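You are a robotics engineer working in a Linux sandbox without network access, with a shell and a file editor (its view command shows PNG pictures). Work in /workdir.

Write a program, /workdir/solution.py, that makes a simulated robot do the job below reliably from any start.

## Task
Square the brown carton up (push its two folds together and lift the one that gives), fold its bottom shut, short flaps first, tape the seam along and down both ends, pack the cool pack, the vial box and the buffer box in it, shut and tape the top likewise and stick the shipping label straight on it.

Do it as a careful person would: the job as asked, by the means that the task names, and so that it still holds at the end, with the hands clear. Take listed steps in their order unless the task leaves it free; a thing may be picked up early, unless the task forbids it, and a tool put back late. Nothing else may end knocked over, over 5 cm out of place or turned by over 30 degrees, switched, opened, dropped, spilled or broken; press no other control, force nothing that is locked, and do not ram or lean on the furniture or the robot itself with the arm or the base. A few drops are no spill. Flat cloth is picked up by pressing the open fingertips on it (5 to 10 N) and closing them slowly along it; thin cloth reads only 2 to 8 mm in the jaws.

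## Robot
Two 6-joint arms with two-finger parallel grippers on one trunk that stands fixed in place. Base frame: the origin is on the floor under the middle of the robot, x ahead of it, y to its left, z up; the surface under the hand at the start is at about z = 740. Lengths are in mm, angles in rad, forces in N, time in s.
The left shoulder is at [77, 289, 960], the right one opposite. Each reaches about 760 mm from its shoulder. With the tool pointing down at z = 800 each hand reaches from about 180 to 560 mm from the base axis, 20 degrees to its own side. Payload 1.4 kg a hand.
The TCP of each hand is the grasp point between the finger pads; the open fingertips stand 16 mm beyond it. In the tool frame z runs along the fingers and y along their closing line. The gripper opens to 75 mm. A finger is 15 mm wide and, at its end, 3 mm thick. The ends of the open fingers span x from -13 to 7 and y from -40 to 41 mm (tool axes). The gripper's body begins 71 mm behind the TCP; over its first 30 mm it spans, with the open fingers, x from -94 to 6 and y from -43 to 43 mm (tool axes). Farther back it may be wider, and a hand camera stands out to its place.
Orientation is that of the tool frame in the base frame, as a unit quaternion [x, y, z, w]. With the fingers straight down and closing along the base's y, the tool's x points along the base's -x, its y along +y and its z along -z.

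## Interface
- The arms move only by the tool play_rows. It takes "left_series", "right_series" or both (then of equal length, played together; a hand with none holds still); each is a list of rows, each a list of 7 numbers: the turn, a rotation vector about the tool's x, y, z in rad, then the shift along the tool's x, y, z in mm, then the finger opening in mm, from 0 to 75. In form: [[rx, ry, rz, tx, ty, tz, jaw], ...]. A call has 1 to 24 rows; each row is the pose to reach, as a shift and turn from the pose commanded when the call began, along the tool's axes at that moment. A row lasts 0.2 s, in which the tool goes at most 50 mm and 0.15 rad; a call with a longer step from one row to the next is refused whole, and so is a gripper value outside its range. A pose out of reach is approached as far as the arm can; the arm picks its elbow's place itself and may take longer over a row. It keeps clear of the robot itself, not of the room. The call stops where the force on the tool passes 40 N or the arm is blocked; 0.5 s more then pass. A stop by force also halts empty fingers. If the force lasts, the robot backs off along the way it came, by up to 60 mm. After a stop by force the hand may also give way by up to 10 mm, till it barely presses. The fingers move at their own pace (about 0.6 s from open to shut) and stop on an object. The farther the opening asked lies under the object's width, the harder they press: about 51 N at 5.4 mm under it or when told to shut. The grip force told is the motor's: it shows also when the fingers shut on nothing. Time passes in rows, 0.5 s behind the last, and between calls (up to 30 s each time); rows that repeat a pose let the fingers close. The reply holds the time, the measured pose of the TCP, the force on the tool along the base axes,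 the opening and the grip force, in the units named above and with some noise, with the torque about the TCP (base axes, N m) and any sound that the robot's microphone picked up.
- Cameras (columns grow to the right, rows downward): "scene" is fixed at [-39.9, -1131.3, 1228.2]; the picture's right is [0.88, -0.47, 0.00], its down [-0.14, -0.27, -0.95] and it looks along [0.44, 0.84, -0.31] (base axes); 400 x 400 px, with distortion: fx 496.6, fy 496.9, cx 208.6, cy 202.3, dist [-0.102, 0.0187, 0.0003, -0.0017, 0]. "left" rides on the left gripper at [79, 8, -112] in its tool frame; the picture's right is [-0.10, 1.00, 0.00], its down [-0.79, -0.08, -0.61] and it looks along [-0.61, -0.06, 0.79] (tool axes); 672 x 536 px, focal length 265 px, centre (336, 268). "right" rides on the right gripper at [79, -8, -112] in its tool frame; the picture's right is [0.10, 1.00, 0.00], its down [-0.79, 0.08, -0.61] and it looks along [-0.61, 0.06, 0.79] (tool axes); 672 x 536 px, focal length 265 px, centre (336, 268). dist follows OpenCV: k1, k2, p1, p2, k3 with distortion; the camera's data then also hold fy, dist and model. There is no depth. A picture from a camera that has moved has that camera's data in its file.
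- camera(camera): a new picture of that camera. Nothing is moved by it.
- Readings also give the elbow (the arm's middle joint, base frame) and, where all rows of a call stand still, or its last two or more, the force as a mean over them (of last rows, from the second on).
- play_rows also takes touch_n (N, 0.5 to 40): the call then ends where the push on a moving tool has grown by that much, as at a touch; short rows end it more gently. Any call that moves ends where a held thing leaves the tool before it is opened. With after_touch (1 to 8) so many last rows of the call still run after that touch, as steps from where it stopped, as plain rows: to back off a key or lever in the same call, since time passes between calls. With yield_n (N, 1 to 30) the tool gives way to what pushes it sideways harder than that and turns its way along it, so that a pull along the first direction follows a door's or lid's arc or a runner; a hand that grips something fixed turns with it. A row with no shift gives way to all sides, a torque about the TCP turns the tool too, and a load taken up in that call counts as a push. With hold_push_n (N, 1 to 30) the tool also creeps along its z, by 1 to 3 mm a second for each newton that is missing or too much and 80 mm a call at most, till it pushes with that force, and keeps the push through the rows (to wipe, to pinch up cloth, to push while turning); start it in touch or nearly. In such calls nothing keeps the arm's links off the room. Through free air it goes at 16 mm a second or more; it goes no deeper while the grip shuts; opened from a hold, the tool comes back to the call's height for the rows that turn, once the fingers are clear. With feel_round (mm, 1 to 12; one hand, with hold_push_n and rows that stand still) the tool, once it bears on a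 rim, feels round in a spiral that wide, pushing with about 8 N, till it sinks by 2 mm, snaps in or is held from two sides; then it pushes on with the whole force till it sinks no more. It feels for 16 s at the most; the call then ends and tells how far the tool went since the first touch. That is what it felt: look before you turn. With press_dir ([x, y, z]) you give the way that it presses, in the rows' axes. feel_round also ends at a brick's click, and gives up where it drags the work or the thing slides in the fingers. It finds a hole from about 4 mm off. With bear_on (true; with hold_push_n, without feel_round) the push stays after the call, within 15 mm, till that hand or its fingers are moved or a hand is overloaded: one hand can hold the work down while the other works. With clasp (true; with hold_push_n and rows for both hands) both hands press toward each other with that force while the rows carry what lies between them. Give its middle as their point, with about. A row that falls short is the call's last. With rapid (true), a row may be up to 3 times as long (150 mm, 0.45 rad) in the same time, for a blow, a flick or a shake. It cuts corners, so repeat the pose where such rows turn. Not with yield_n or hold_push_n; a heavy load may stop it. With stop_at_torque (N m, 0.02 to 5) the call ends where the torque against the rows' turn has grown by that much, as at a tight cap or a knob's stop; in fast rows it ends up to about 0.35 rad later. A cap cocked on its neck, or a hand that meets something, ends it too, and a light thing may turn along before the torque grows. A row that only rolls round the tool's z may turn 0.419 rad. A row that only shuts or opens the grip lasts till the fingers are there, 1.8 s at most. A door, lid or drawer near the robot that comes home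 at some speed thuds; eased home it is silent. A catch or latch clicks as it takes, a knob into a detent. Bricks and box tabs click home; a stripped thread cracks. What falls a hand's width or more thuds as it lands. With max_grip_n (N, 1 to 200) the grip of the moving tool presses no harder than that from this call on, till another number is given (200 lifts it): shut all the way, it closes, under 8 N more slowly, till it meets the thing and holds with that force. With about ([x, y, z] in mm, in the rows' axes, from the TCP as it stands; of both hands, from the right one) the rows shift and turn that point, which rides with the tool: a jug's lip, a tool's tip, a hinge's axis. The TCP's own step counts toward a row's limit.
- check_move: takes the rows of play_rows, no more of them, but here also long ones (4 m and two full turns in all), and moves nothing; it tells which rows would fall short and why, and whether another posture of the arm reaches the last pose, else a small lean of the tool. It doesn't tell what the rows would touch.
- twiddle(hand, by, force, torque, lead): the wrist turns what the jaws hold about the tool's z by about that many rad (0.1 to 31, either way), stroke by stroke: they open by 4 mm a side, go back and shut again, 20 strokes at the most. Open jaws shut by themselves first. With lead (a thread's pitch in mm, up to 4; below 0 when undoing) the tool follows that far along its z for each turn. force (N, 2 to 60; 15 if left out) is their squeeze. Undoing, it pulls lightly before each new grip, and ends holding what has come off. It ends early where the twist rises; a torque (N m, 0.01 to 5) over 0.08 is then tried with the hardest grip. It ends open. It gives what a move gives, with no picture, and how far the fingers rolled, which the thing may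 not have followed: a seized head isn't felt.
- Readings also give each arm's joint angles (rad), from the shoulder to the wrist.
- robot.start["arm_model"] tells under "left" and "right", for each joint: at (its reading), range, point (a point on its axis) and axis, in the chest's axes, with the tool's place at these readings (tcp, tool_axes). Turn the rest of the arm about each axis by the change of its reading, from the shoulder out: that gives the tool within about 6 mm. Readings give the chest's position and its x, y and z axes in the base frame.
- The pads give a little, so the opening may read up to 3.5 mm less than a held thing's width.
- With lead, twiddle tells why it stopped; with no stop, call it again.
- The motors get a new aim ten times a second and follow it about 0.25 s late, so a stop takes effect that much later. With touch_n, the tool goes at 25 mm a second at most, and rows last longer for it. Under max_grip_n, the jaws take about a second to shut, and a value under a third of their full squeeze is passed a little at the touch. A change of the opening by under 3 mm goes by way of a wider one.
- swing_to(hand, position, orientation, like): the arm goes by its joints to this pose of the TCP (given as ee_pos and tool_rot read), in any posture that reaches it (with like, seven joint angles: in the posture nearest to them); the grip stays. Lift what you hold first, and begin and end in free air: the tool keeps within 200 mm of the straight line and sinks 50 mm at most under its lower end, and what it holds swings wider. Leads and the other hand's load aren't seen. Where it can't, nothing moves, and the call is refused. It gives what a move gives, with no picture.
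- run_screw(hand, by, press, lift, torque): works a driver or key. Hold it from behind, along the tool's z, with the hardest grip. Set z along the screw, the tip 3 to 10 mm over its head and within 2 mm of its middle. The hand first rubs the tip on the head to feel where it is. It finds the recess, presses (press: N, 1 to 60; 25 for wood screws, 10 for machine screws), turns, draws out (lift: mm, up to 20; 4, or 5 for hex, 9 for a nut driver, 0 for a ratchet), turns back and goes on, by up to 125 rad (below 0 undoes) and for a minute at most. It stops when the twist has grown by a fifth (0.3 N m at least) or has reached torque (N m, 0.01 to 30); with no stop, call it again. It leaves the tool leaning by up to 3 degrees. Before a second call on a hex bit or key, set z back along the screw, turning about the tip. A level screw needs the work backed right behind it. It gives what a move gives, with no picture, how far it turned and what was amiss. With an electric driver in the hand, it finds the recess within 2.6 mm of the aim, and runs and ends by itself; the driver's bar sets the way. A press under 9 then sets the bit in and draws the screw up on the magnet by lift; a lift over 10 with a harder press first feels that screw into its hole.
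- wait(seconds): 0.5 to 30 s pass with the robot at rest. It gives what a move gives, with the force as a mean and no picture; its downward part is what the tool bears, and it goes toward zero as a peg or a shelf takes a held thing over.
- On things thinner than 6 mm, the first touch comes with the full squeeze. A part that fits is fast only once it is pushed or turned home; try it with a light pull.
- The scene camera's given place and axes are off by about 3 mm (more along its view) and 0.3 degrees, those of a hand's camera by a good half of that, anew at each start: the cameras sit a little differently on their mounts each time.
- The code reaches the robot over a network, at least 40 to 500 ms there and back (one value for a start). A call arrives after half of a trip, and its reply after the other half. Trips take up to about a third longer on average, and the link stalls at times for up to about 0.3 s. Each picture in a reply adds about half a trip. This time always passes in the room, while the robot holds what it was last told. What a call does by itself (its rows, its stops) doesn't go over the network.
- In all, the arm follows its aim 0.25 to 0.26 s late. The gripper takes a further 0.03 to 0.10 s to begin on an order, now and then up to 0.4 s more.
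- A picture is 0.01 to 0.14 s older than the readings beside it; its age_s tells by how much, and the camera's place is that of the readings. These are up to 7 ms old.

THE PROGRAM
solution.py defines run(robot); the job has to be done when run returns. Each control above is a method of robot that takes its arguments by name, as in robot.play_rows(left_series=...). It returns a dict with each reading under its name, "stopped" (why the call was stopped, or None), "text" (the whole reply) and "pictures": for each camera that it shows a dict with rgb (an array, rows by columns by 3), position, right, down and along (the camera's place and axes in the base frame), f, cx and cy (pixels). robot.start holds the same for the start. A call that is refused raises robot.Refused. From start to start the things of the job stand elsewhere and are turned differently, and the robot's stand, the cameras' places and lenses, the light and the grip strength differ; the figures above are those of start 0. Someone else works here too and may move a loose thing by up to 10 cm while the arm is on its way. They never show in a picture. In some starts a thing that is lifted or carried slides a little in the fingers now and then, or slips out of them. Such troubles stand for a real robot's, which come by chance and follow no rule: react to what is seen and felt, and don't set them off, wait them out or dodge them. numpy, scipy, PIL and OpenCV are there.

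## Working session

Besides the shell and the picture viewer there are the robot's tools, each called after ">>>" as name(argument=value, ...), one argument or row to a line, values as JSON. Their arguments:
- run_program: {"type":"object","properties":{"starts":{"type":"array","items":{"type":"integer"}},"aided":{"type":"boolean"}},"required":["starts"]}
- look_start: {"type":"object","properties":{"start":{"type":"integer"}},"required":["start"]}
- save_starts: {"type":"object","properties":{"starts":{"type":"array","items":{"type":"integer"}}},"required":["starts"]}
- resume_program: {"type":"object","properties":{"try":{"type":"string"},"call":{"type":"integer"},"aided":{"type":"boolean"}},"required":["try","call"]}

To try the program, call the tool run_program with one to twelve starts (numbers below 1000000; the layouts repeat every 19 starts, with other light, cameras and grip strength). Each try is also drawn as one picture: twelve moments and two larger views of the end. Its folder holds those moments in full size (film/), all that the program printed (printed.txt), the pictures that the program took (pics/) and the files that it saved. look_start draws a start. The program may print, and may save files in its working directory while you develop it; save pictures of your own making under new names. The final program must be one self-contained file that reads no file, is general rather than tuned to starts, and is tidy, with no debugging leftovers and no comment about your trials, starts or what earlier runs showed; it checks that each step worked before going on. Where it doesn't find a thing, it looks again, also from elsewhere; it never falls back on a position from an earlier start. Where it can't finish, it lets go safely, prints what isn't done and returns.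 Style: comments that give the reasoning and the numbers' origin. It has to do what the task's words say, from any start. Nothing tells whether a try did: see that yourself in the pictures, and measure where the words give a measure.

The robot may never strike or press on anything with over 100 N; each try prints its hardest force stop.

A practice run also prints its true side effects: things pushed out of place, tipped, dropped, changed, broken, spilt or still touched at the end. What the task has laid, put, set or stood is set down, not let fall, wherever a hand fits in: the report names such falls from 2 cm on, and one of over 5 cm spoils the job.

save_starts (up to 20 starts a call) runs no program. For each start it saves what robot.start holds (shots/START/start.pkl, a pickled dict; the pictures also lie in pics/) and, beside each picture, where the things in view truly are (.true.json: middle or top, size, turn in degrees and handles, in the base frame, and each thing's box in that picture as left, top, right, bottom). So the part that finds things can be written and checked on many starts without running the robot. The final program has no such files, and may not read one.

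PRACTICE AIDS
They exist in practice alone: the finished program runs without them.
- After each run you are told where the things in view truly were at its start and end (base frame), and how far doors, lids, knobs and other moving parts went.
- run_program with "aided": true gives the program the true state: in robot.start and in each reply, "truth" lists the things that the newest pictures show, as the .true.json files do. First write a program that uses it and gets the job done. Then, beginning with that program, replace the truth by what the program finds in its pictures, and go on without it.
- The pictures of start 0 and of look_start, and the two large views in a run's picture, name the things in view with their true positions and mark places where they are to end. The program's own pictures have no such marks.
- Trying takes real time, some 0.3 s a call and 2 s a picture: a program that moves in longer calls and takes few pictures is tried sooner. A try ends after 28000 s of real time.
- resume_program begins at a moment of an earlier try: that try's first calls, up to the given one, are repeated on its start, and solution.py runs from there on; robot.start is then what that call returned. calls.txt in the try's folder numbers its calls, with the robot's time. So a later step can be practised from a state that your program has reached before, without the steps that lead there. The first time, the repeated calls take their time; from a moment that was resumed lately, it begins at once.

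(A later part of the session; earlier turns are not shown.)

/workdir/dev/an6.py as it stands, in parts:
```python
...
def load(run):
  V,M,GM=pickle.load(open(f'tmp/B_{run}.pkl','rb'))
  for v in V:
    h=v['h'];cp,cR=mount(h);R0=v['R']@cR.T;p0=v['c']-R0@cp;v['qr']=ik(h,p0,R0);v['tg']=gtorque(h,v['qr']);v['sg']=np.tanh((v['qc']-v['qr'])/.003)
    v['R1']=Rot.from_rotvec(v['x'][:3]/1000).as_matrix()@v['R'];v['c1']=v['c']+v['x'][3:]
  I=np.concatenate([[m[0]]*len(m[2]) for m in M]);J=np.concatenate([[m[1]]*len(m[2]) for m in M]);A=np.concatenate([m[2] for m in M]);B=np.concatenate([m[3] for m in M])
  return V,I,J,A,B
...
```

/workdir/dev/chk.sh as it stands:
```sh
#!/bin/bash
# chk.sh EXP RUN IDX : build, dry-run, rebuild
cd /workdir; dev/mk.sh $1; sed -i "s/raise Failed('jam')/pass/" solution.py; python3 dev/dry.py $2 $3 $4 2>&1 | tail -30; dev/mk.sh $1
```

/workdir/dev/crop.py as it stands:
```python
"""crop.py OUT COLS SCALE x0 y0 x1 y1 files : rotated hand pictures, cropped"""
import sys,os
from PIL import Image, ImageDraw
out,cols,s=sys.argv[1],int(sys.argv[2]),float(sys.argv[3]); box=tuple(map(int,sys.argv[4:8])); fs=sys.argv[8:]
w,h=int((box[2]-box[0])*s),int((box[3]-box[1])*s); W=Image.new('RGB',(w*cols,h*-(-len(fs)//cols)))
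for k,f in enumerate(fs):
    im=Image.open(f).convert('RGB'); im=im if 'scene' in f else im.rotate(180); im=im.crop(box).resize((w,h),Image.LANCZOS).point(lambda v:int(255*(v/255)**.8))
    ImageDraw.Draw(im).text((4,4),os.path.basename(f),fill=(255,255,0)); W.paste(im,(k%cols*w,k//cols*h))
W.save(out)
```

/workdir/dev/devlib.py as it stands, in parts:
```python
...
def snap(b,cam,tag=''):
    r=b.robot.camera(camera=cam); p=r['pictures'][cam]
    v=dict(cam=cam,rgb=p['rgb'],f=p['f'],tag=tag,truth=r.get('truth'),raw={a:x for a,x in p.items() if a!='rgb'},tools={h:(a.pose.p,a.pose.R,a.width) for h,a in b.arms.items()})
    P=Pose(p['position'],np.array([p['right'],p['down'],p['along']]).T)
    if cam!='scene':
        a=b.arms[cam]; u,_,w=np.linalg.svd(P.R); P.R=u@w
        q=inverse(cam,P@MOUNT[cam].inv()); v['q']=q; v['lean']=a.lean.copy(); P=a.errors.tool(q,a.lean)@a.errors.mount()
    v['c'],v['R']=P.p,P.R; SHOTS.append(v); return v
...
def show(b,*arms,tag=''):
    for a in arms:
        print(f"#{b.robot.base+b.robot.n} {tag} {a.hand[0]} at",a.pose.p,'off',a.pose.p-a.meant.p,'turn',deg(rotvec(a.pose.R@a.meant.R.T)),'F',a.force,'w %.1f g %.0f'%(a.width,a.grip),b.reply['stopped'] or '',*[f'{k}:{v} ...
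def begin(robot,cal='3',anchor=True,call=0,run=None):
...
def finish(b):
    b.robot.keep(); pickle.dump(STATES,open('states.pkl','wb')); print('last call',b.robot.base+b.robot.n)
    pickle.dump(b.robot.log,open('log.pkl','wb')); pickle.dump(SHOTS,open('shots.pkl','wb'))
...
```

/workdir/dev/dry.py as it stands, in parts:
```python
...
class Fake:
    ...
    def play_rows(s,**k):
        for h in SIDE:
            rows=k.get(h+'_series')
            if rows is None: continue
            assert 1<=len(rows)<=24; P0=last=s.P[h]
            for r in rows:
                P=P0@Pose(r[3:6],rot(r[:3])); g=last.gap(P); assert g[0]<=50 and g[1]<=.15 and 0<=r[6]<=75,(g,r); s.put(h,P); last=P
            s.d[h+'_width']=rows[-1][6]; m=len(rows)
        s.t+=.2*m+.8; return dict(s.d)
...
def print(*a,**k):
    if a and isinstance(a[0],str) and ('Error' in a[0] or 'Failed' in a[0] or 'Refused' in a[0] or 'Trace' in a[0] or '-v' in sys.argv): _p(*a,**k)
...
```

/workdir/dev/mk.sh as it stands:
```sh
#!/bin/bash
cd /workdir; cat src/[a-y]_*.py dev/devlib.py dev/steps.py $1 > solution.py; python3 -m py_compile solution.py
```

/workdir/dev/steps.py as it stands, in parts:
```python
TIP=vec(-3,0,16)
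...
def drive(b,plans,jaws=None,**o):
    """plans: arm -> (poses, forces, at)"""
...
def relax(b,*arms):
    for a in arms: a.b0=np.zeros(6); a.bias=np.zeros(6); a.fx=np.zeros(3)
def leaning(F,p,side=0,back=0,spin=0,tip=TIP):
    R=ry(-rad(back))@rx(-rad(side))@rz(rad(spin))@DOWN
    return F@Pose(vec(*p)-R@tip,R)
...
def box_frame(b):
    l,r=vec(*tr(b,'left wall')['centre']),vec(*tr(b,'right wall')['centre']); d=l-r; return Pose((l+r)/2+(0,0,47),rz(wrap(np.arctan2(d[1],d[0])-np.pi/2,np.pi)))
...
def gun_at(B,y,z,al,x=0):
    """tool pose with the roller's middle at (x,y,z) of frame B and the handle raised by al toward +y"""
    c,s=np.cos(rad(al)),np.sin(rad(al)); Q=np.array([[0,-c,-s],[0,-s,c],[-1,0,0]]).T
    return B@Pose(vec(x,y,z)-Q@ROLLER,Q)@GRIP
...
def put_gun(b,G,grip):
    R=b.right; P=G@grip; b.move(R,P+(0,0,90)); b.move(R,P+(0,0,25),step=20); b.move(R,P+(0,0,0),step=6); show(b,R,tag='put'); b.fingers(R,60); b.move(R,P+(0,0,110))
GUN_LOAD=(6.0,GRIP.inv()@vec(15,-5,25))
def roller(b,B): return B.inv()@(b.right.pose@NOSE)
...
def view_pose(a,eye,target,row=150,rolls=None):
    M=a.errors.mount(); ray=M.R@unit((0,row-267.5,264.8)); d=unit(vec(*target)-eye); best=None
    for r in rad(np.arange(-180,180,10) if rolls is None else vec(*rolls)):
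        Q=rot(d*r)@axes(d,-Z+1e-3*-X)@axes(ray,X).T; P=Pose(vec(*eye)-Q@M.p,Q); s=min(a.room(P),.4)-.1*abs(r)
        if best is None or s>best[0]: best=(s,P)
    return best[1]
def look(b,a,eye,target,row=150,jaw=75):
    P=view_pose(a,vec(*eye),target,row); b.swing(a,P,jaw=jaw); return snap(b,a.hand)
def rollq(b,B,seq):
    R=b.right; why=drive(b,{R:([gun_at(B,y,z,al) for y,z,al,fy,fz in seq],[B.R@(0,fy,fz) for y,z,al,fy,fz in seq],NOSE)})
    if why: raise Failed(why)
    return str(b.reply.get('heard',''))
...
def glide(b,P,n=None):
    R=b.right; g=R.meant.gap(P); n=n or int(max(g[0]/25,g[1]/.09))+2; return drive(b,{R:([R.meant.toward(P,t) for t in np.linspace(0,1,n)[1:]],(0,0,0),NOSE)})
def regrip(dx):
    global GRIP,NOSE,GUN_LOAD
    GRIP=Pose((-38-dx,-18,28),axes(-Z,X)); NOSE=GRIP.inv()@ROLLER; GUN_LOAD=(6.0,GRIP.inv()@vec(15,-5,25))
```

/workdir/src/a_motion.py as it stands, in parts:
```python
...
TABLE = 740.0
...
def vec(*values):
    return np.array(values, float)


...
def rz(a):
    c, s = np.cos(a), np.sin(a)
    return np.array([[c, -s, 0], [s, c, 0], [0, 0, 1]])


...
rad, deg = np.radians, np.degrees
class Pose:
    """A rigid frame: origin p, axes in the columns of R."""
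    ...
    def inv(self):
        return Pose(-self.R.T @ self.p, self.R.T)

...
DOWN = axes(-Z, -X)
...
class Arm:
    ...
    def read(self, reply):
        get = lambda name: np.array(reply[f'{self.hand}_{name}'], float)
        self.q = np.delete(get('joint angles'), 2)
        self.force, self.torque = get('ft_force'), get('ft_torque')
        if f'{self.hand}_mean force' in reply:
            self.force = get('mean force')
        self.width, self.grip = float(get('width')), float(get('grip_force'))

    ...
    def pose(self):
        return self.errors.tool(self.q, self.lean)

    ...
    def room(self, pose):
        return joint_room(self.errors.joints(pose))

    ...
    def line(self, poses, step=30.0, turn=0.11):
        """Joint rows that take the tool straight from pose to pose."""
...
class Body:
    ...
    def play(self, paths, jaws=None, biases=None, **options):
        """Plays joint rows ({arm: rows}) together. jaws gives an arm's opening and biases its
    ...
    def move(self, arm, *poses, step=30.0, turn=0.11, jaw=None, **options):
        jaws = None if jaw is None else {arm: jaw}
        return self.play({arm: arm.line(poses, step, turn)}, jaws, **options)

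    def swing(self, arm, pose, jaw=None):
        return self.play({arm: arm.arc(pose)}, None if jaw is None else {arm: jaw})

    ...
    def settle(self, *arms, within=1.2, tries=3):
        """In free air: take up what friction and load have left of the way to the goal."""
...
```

View /workdir/tmp/m.png

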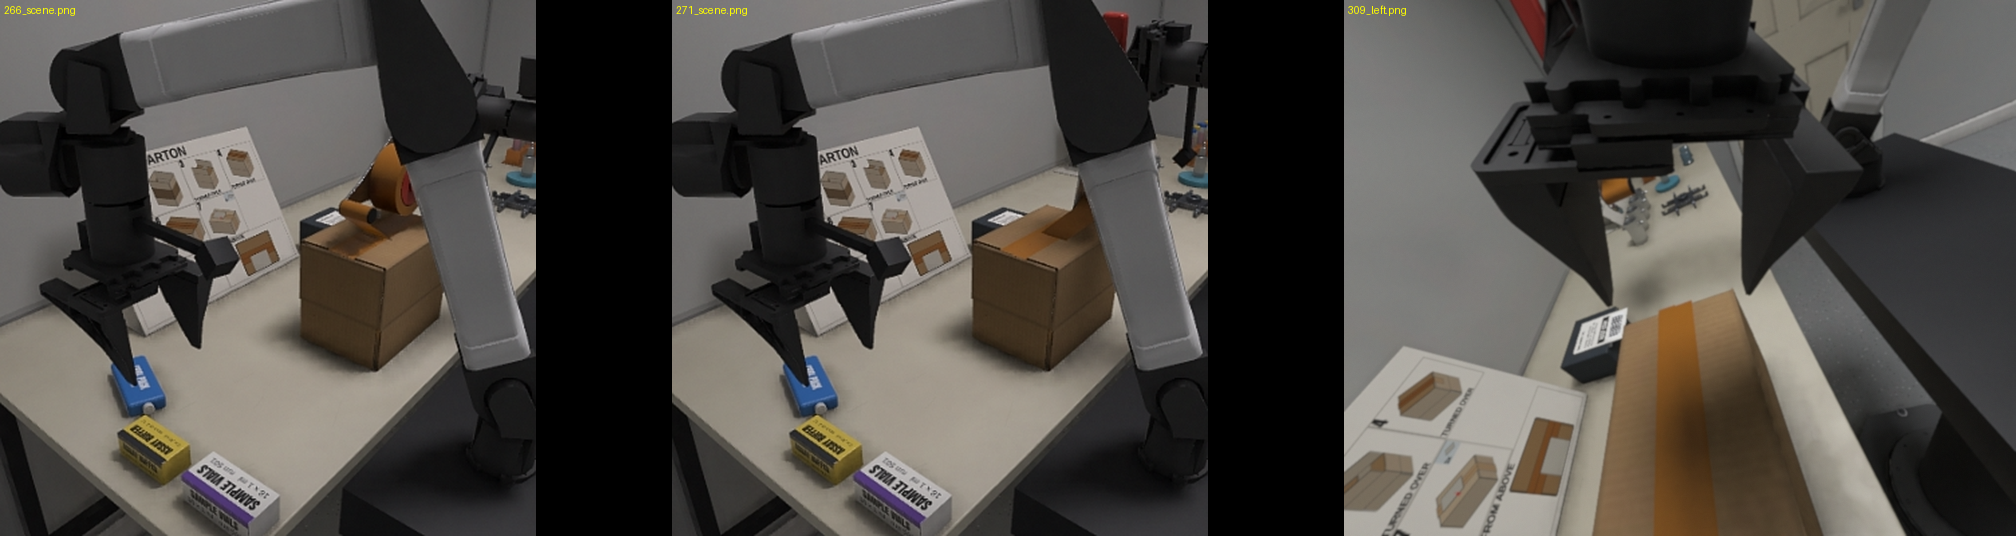

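```bash
cd /workdir; cat > dev/e25.py <<'E'
def run(robot):
    b=begin(robot,'7',call=197,run='051_start7');L,R=b.left,b.right
    try:
        B=Pose(*MEMO['B'])+(0,0,0); regrip(11); R.load=GUN_LOAD; relax(b,L)
        def see():
            glide(b,gun_at(B,-400,60,100)); b.swing(L,leaning(B,(4,0,110),20,0)); b.swing(L,VP,jaw=75); snap(b,'left'); b.swing(L,leaning(B,(4,0,110),20,0),jaw=0)
        VP=view_pose(L,vec(290,-175,1090),(385,-113,880),row=70); print(VP.p,L.room(VP))
        see()
        P=lambda z:leaning(B,(4,10,z),20,0)
        b.move(L,P(12)); b.settle(L); L.b0=L.bias.copy(); drive(b,{L:([P(z) for z in (6,1,0,0,0,0,0)],[(0,0,-f) for f in (0,2,6,12,18,24,24)],TIP)}); show(b,L)
        for al,fs in ((96,(3,5,8)),(108,(3,5,8))):
            z=-72; glide(b,gun_at(B,-170,30,al)); glide(b,gun_at(B,-145,z,al)); rollq(b,B,[(y,z,al,0,0) for y in (-138,-131,-126,-124)]); H=''
            for f in fs:
                h=rollq(b,B,[(-124,z,al,f,0)]*2+[(-124,v,al,f,0) for v in np.linspace(z+4,z+21,5)]); z+=21; print('al',al,'f',f,h,roller(b,B),R.force,box_frame(b).p); H+=h
            print(' lift',rollq(b,B,[(y,z,al,0,0) for y in (-124,-128,-135,-150)]))
            if H: break
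        b.play({L:L.line([P(15),P(60)],10)},biases={L:np.zeros(6)}); relax(b,L); see()
    except Exception as e: print(repr(e))
    finish(b)
E
dev/chk.sh dev/e25.py 051_start7 10;  python3 dev/dry.py 051_start7 10 -v | head -3
```

```text
Failed('the left arm does not reach [ 390.    4. 1045.]')
dry ok, t=2
Failed('the left arm does not reach [ 390.    4. 1045.]')
last call 198
dry ok, t=2
```

```bash
cd /workdir; sed -i "s/leaning(B,(4,0,110),20,0)/L.eased(leaning(B,(4,0,90),25,10),.2)/g" dev/e25.py; dev/chk.sh dev/e25.py 051_start7 10;  python3 dev/dry.py 051_start7 10 -v | head -1
```

```text
Failed('the left arm does not reach [ 266. -112.  968.]')
dry ok, t=3
Failed('the left arm does not reach [ 266. -112.  968.]')
```

```bash
cd /workdir; python3 - <<'E'
s=open('/workdir/dev/e25.py').read()
a=s.index("        def see()"); c=s.index("        P=lambda z")
s=s[:a]+"        b.swing(L,leaning(B,(4,10,60),20,0),jaw=0)\n"+s[c:]
s=s.replace("relax(b,L); see()","""relax(b,L); b.swing(L,Pose((350,250,1030),DOWN))
        glide(b,gun_at(B,-300,60,100)); print(b.reply.get('heard')); Q=rz(rad(70)); G=Pose(vec(420,-400,TABLE)-Q@(37,8,0),Q); b.swing(R,G@GRIP+(0,0,160)); put_gun(b,G,GRIP); R.load=None; relax(b,R)
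        b.move(R,R.meant+(0,0,60)); look(b,R,(330,-370,1000),(385,-113,880))""")
open('/workdir/dev/e25.py','w').write(s)
E
dev/chk.sh dev/e25.py 051_start7 10
```

```text
dry ok, t=66
```

>>> resume_program(
  try="051_start7",
  call=197,
  aided=true,
)

```text
start 7: the program ran to its end; ended at 425 s after 35 calls; force stops 0; side effects: none; picture: runs/055_start7/film.png
truly, at the start (base frame, mm): brown carton middle [415.0, 75.0, 742.0], turned -90.0 degrees; cool pack middle [554.0, 380.0, 752.0], turned 157.0 degrees; brown carton inside top [370.0, 75.0, 818.0], turned -90.0 degrees; vial box middle [370.0, 260.0, 760.0], turned -2.0 degrees; buffer box middle [502.0, 255.0, 758.0], turned -47.0 degrees; shipping label middle [600.0, -225.0, 815.0], turned -90.0 degrees; brown carton back bottom flap middle [326.0, -75.0, 751.0], turned to 0.0 degrees (shut 90.0, open 0.0); brown carton left bottom flap middle [330.0, 110.0, 748.0], turned to 0.0 degrees (shut 90.0, open 0.0); brown carton back wall middle [415.0, -75.0, 751.0], turned to 178.0 degrees (shut 90.0, open 0.0); brown carton front bottom flap middle [326.0, 75.0, 742.0], turned to 0.0 degrees (shut 90.0, open 0.0); brown carton left wall middle [415.0, 110.0, 748.0], turned to 2.0 degrees (shut 90.0, open 0.0); brown carton back top flap middle [504.0, -75.0, 751.0], turned to 0.0 degrees (shut 90.0, open 0.0); brown carton left top flap middle [500.0, 110.0, 748.0], turned to 0.0 degrees (shut 90.0, open 0.0); brown carton front top flap middle [504.0, 75.0, 742.0], turned to 0.0 degrees (shut 90.0, open 0.0); red tape gun middle [439.0, -351.0, 769.0], turned 10.0 degrees; label feeder middle [626.0, -225.0, 777.0], turned -90.0 degrees
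truly, at the end (base frame, mm): brown carton middle [311.0, 0.0, 866.0], turned -90.0 degrees; cool pack middle [554.0, 380.0, 752.0], turned 157.0 degrees; brown carton inside top [387.0, 0.0, 911.0], turned -90.0 degrees; vial box middle [300.0, 448.0, 760.0], turned 0.0 degrees; buffer box middle [429.0, 452.0, 758.0], turned 1.0 degrees; shipping label middle [600.0, -225.0, 815.0], turned -90.0 degrees; brown carton right wall middle [388.0, -113.0, 866.0], turned to 89.3 degrees (shut 90.0, open 0.0); brown carton right bottom flap middle [388.0, -75.0, 913.0], turned to 90.9 degrees (shut 90.0, open 0.0); red tape gun middle [344.0, -305.0, 767.0], turned 96.0 degrees; brown carton left bottom flap middle [387.0, 73.0, 913.0], turned to 90.4 degrees (shut 90.0, open 0.0); brown carton left wall middle [388.0, 111.0, 866.0], turned to 89.3 degrees (shut 90.0, open 0.0); brown carton right top flap middle [387.0, -113.0, 782.0], turned to -0.0 degrees (shut 90.0, open 0.0); brown carton front bottom flap middle [349.0, 0.0, 917.0], turned to 90.3 degrees (shut 90.0, open 0.0); brown carton back bottom flap middle [426.0, -2.0, 917.0], turned to 90.3 degrees (shut 90.0, open 0.0); brown carton back wall middle [464.0, -2.0, 866.0], turned to 90.7 degrees (shut 90.0, open 0.0); brown carton left top flap middle [388.0, 111.0, 782.0], turned to 0.0 degrees (shut 90.0, open 0.0)
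truly, parts that move: brown carton back bottom flap turns from 90 (shut) to 0 (open) degrees: 0 at the start, 0 to 90.5 on the way, 90.3 at the end; brown carton left bottom flap turns from 90 (shut) to 0 (open) degrees: 0 at the start, 0 to 92.3 on the way, 90.4 at the end; brown carton back wall turns from 90 (shut) to 0 (open) degrees: 178 at the start, 90.7 to 178 on the way, 90.7 at the end; brown carton front bottom flap turns from 90 (shut) to 0 (open) degrees: 0 at the start, 0 to 90.4 on the way, 90.3 at the end; brown carton left wall turns from 90 (shut) to 0 (open) degrees: 2 at the start, 2 to 89.3 on the way, 89.3 at the end; brown carton back top flap turns from 90 (shut) to 0 (open) degrees: 0 at the start, 0 to 0 on the way, 0 at the end; brown carton left top flap turns from 90 (shut) to 0 (open) degrees: 0 at the start, 0 to 0 on the way, 0 at the end; brown carton front top flap turns from 90 (shut) to 0 (open) degrees: 0 at the start, -0.7 to 0.1 on the way, 0.1 at the end
#203  l at [385.   17.2 927.6] off [-4.5  2.6 -7.4] turn [ 0.9  1.4 -0.5] F [ 0.8 -0.5 26.5] w 0.0 g 44 
al 96 f 3  [ 21.9 -80.9   4.5] [ 0.7  0.4 -4.5] [388.  -1. 913.]
al 96 f 5  [ 18.8 -65.4  36.3] [ 0.   0.4 -3.6] [388.  -1. 913.]
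al 96 f 8  [ 13.4 -40.8  73.3] [ 0.4 -0.3 -2.9] [388.  -1. 913.]
 lift 
al 108 f 3  [ 20.9 -89.   12.4] [ 1.   1.  -2.9] [388.  -1. 913.]
al 108 f 5  [ 16.5 -74.7  41.7] [ 1.4  0.1 -3.1] [388.  -1. 913.]
al 108 f 8  [  7.1 -54.4  75.9] [-0.5 -0.1 -3.2] [388.  -1. 913.]
 lift 
None
#226 put r at [ 438.9 -508.9  775. ] off [ 24.3 -19.5   7. ] turn [-4.6 -5.4  0.1] F [-2.9  1.9  2.6] w 0.0 g 27 
last call 232
```

```bash
cd /workdir; python3 dev/crop.py tmp/m.png 1 2 150 220 520 536 $(ls runs/055_start7/pics/*right.png | tail -1)
```

```text
(no output)
```

View /workdir/tmp/m.png

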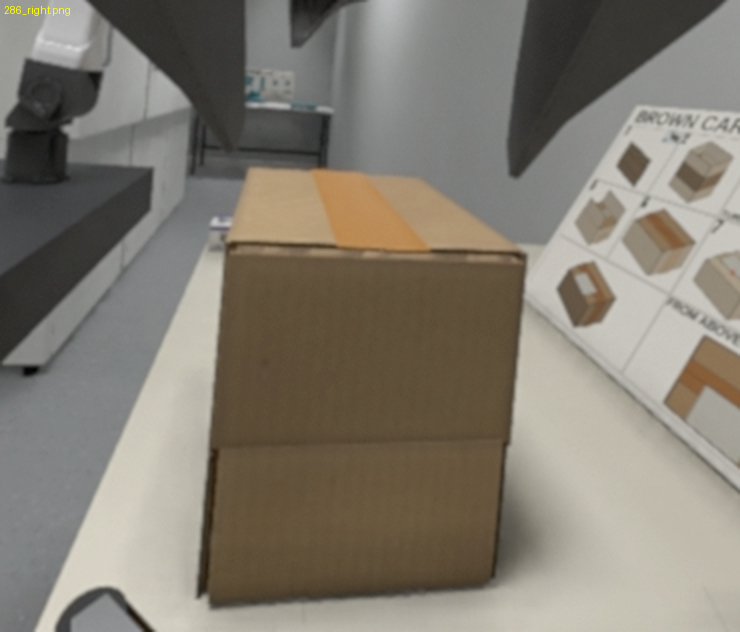

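```bash
cd /workdir; python3 - <<'E'
import pickle
for i,d in enumerate(pickle.load(open(f'runs/055_start7/log.pkl','rb'))[:14]):
    T={t['name']:t for t in d.get('truth') or []}; t=T.get('red tape gun',{})
    print(197+i,d['call'][0][:5],d.get('t'),d.get('right_ee_pos'),d.get('right_width'),d.get('right_ft_force'),t.get('centre'),t.get('handles'),d.get('heard',''),(d.get('stopped') or '')[:70])
E
```

```text
197 start 356.8 [369.2, -365.6, 1209.9] 22.0 [-0.8, 1.3, -6.7] [377.0, -373.0, 1136.0] [[378.0, -374.0, 1231.0]]  
198 play_ 358.6 [369.2, -365.6, 1210.1] 22.0 [-0.6, 0.7, -6.5] [377.0, -373.0, 1136.0] [[378.0, -374.0, 1231.0]]  
199 play_ 360.0 [369.2, -365.7, 1210.3] 22.0 [-0.9, 1.8, -6.6] [377.0, -373.0, 1136.0] [[378.0, -374.0, 1232.0]]  
200 play_ 361.1 [369.2, -365.7, 1210.4] 22.0 [-1.9, 1.4, -5.0] [377.0, -373.0, 1137.0] [[378.0, -374.0, 1232.0]]  
201 play_ 362.3 [369.3, -365.8, 1210.6] 22.0 [-0.5, 1.8, -6.3] [377.0, -373.0, 1137.0] [[378.0, -374.0, 1232.0]]  
202 play_ 363.5 [369.3, -365.8, 1210.7] 22.0 [-1.4, 1.8, -6.5] [377.0, -373.0, 1137.0] [[378.0, -374.0, 1232.0]]  
203 play_ 365.9 [369.3, -365.8, 1211.0] 22.0 [-0.7, 1.8, -6.6] [377.0, -373.0, 1137.0] [[377.0, -374.0, 1232.0]]  
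204 play_ 368.1 [376.9, -223.9, 1188.0] 0.0 [1.0, -1.4, 1.7] [343.0, -305.0, 768.0] [[336.0, -400.0, 761.0]] thud 
205 play_ 369.1 [377.3, -222.3, 1181.1] 0.0 [-0.4, 0.8, -4.2] [344.0, -305.0, 767.0] [[336.0, -400.0, 761.0]]  stopped in row 1 (right hand): the held thing left the tool; the comma
206 swing 370.1 [377.0, -222.3, 1181.1] 0.0 [-0.3, -0.1, -0.3] [344.0, -305.0, 767.0] [[336.0, -400.0, 761.0]]  
207 play_ 372.1 [377.8, -175.2, 1083.4] 0.0 [-1.4, -2.8, 0.1] [344.0, -305.0, 767.0] [[336.0, -400.0, 761.0]]  
208 play_ 374.3 [375.0, -163.7, 1117.4] 0.0 [0.7, 0.4, -4.5] [344.0, -305.0, 767.0] [[336.0, -400.0, 761.0]]  
209 play_ 376.5 [372.2, -157.8, 1145.1] 0.0 [0.0, 0.4, -3.6] [344.0, -305.0, 767.0] [[336.0, -400.0, 761.0]]  
210 play_ 378.7 [368.4, -146.6, 1175.7] 0.0 [0.4, -0.3, -2.9] [344.0, -305.0, 767.0] [[336.0, -400.0, 761.0]]  
```

```bash
cd /workdir; python3 - <<'E'
s=open('/workdir/dev/e25.py').read()
s=s.replace("b=begin(robot,'7',call=197,run='051_start7')","b=begin(robot,'7',call=188,run='051_start7')").replace("regrip(11); R.load=GUN_LOAD; relax(b,L)","regrip(1); R.load=GUN_LOAD; relax(b,L); glide(b,gun_at(B,-200,40,100)); snap(b,'right'); t=b.robot.truth['red tape gun']; dx=((R.pose@GRIP.inv()).inv()@t['centre'])[0]-2; print('dx',dx,R.width); regrip(1+dx); R.load=GUN_LOAD; b.swing(L,Pose((350,250,1030),DOWN))")
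s=s.replace("z=-72; glide","assert R.width>15; z=-72; glide")
open('/workdir/dev/e25.py','w').write(s)
E
sed -i "s/s.d\[h+'_width'\]=rows\[-1\]\[6\]/s.d[h+'_width']=max(rows[-1][6],22)/" dev/dry.py;  dev/chk.sh dev/e25.py 051_start7 1
```

```text
dry ok, t=76
```

```bash
cd /workdir; ls; ls dev src runs | head -150; cat dev/e25.py
```

```text
__pycache__
dev
pics
runs
shots
solution.py
src
start0
tmp
dev:
__pycache__
an1.py
an2.py
an3.py
an4.py
an5.py
an6.py
an7.py
an8.py
an9.py
chk.sh
crop.py
devlib.py
dry.py
e1.py
e10.py
e11.py
e12.py
e13.py
e14.py
e15.py
e16.py
e17.py
e18.py
e19.py
e2.py
e20.py
e21.py
e22.py
e23.py
e24.py
e25.py
e3.py
e4.py
e5.py
e6.py
e7.py
e8.py
e9.py
exp_cal.py
hand.py
kin.py
kin0.py
lib.py
log.py
mk.sh
mont.py
steps.py

runs:
002_start3
003_start3
004_start3
005_start22
005_start3
005_start7
006_start7
007_start7
008_start7
009_start7
010_start7
011_start7
012_start7
013_start7
014_start7
015_start7
016_start7
017_start7
018_start7
019_start7
020_start7
021_start7
022_start7
023_start7
024_start7
025_start7
026_start7
027_start7
028_start7
029_start7
030_start7
031_start7
032_start7
033_start7
034_start7
035_start7
036_start7
037_start7
038_start7
039_start7
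040_start7
041_start7
042_start7
043_start7
044_start7
045_start7
046_start7
047_start7
048_start7
049_start7
050_start7
051_start7
052_start7
053_start7
054_start7
055_start7

src:
a_motion.py
def run(robot):
    b=begin(robot,'7',call=188,run='051_start7');L,R=b.left,b.right
    try:
        B=Pose(*MEMO['B'])+(0,0,0); regrip(1); R.load=GUN_LOAD; relax(b,L); glide(b,gun_at(B,-200,40,100)); snap(b,'right'); t=b.robot.truth['red tape gun']; dx=((R.pose@GRIP.inv()).inv()@t['centre'])[0]-2; print('dx',dx,R.width); regrip(1+dx); R.load=GUN_LOAD; b.swing(L,Pose((350,250,1030),DOWN))
        b.swing(L,leaning(B,(4,10,60),20,0),jaw=0)
        P=lambda z:leaning(B,(4,10,z),20,0)
        b.move(L,P(12)); b.settle(L); L.b0=L.bias.copy(); drive(b,{L:([P(z) for z in (6,1,0,0,0,0,0)],[(0,0,-f) for f in (0,2,6,12,18,24,24)],TIP)}); show(b,L)
        for al,fs in ((96,(3,5,8)),(108,(3,5,8))):
            assert R.width>15; z=-72; glide(b,gun_at(B,-170,30,al)); glide(b,gun_at(B,-145,z,al)); rollq(b,B,[(y,z,al,0,0) for y in (-138,-131,-126,-124)]); H=''
            for f in fs:
                h=rollq(b,B,[(-124,z,al,f,0)]*2+[(-124,v,al,f,0) for v in np.linspace(z+4,z+21,5)]); z+=21; print('al',al,'f',f,h,roller(b,B),R.force,box_frame(b).p); H+=h
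            print(' lift',rollq(b,B,[(y,z,al,0,0) for y in (-124,-128,-135,-150)]))
            if H: break
        b.play({L:L.line([P(15),P(60)],10)},biases={L:np.zeros(6)}); relax(b,L); b.swing(L,Pose((350,250,1030),DOWN))
        glide(b,gun_at(B,-300,60,100)); print(b.reply.get('heard')); Q=rz(rad(70)); G=Pose(vec(420,-400,TABLE)-Q@(37,8,0),Q); b.swing(R,G@GRIP+(0,0,160)); put_gun(b,G,GRIP); R.load=None; relax(b,R)
        b.move(R,R.meant+(0,0,60)); look(b,R,(330,-370,1000),(385,-113,880))
    except Exception as e: print(repr(e))
    finish(b)
```

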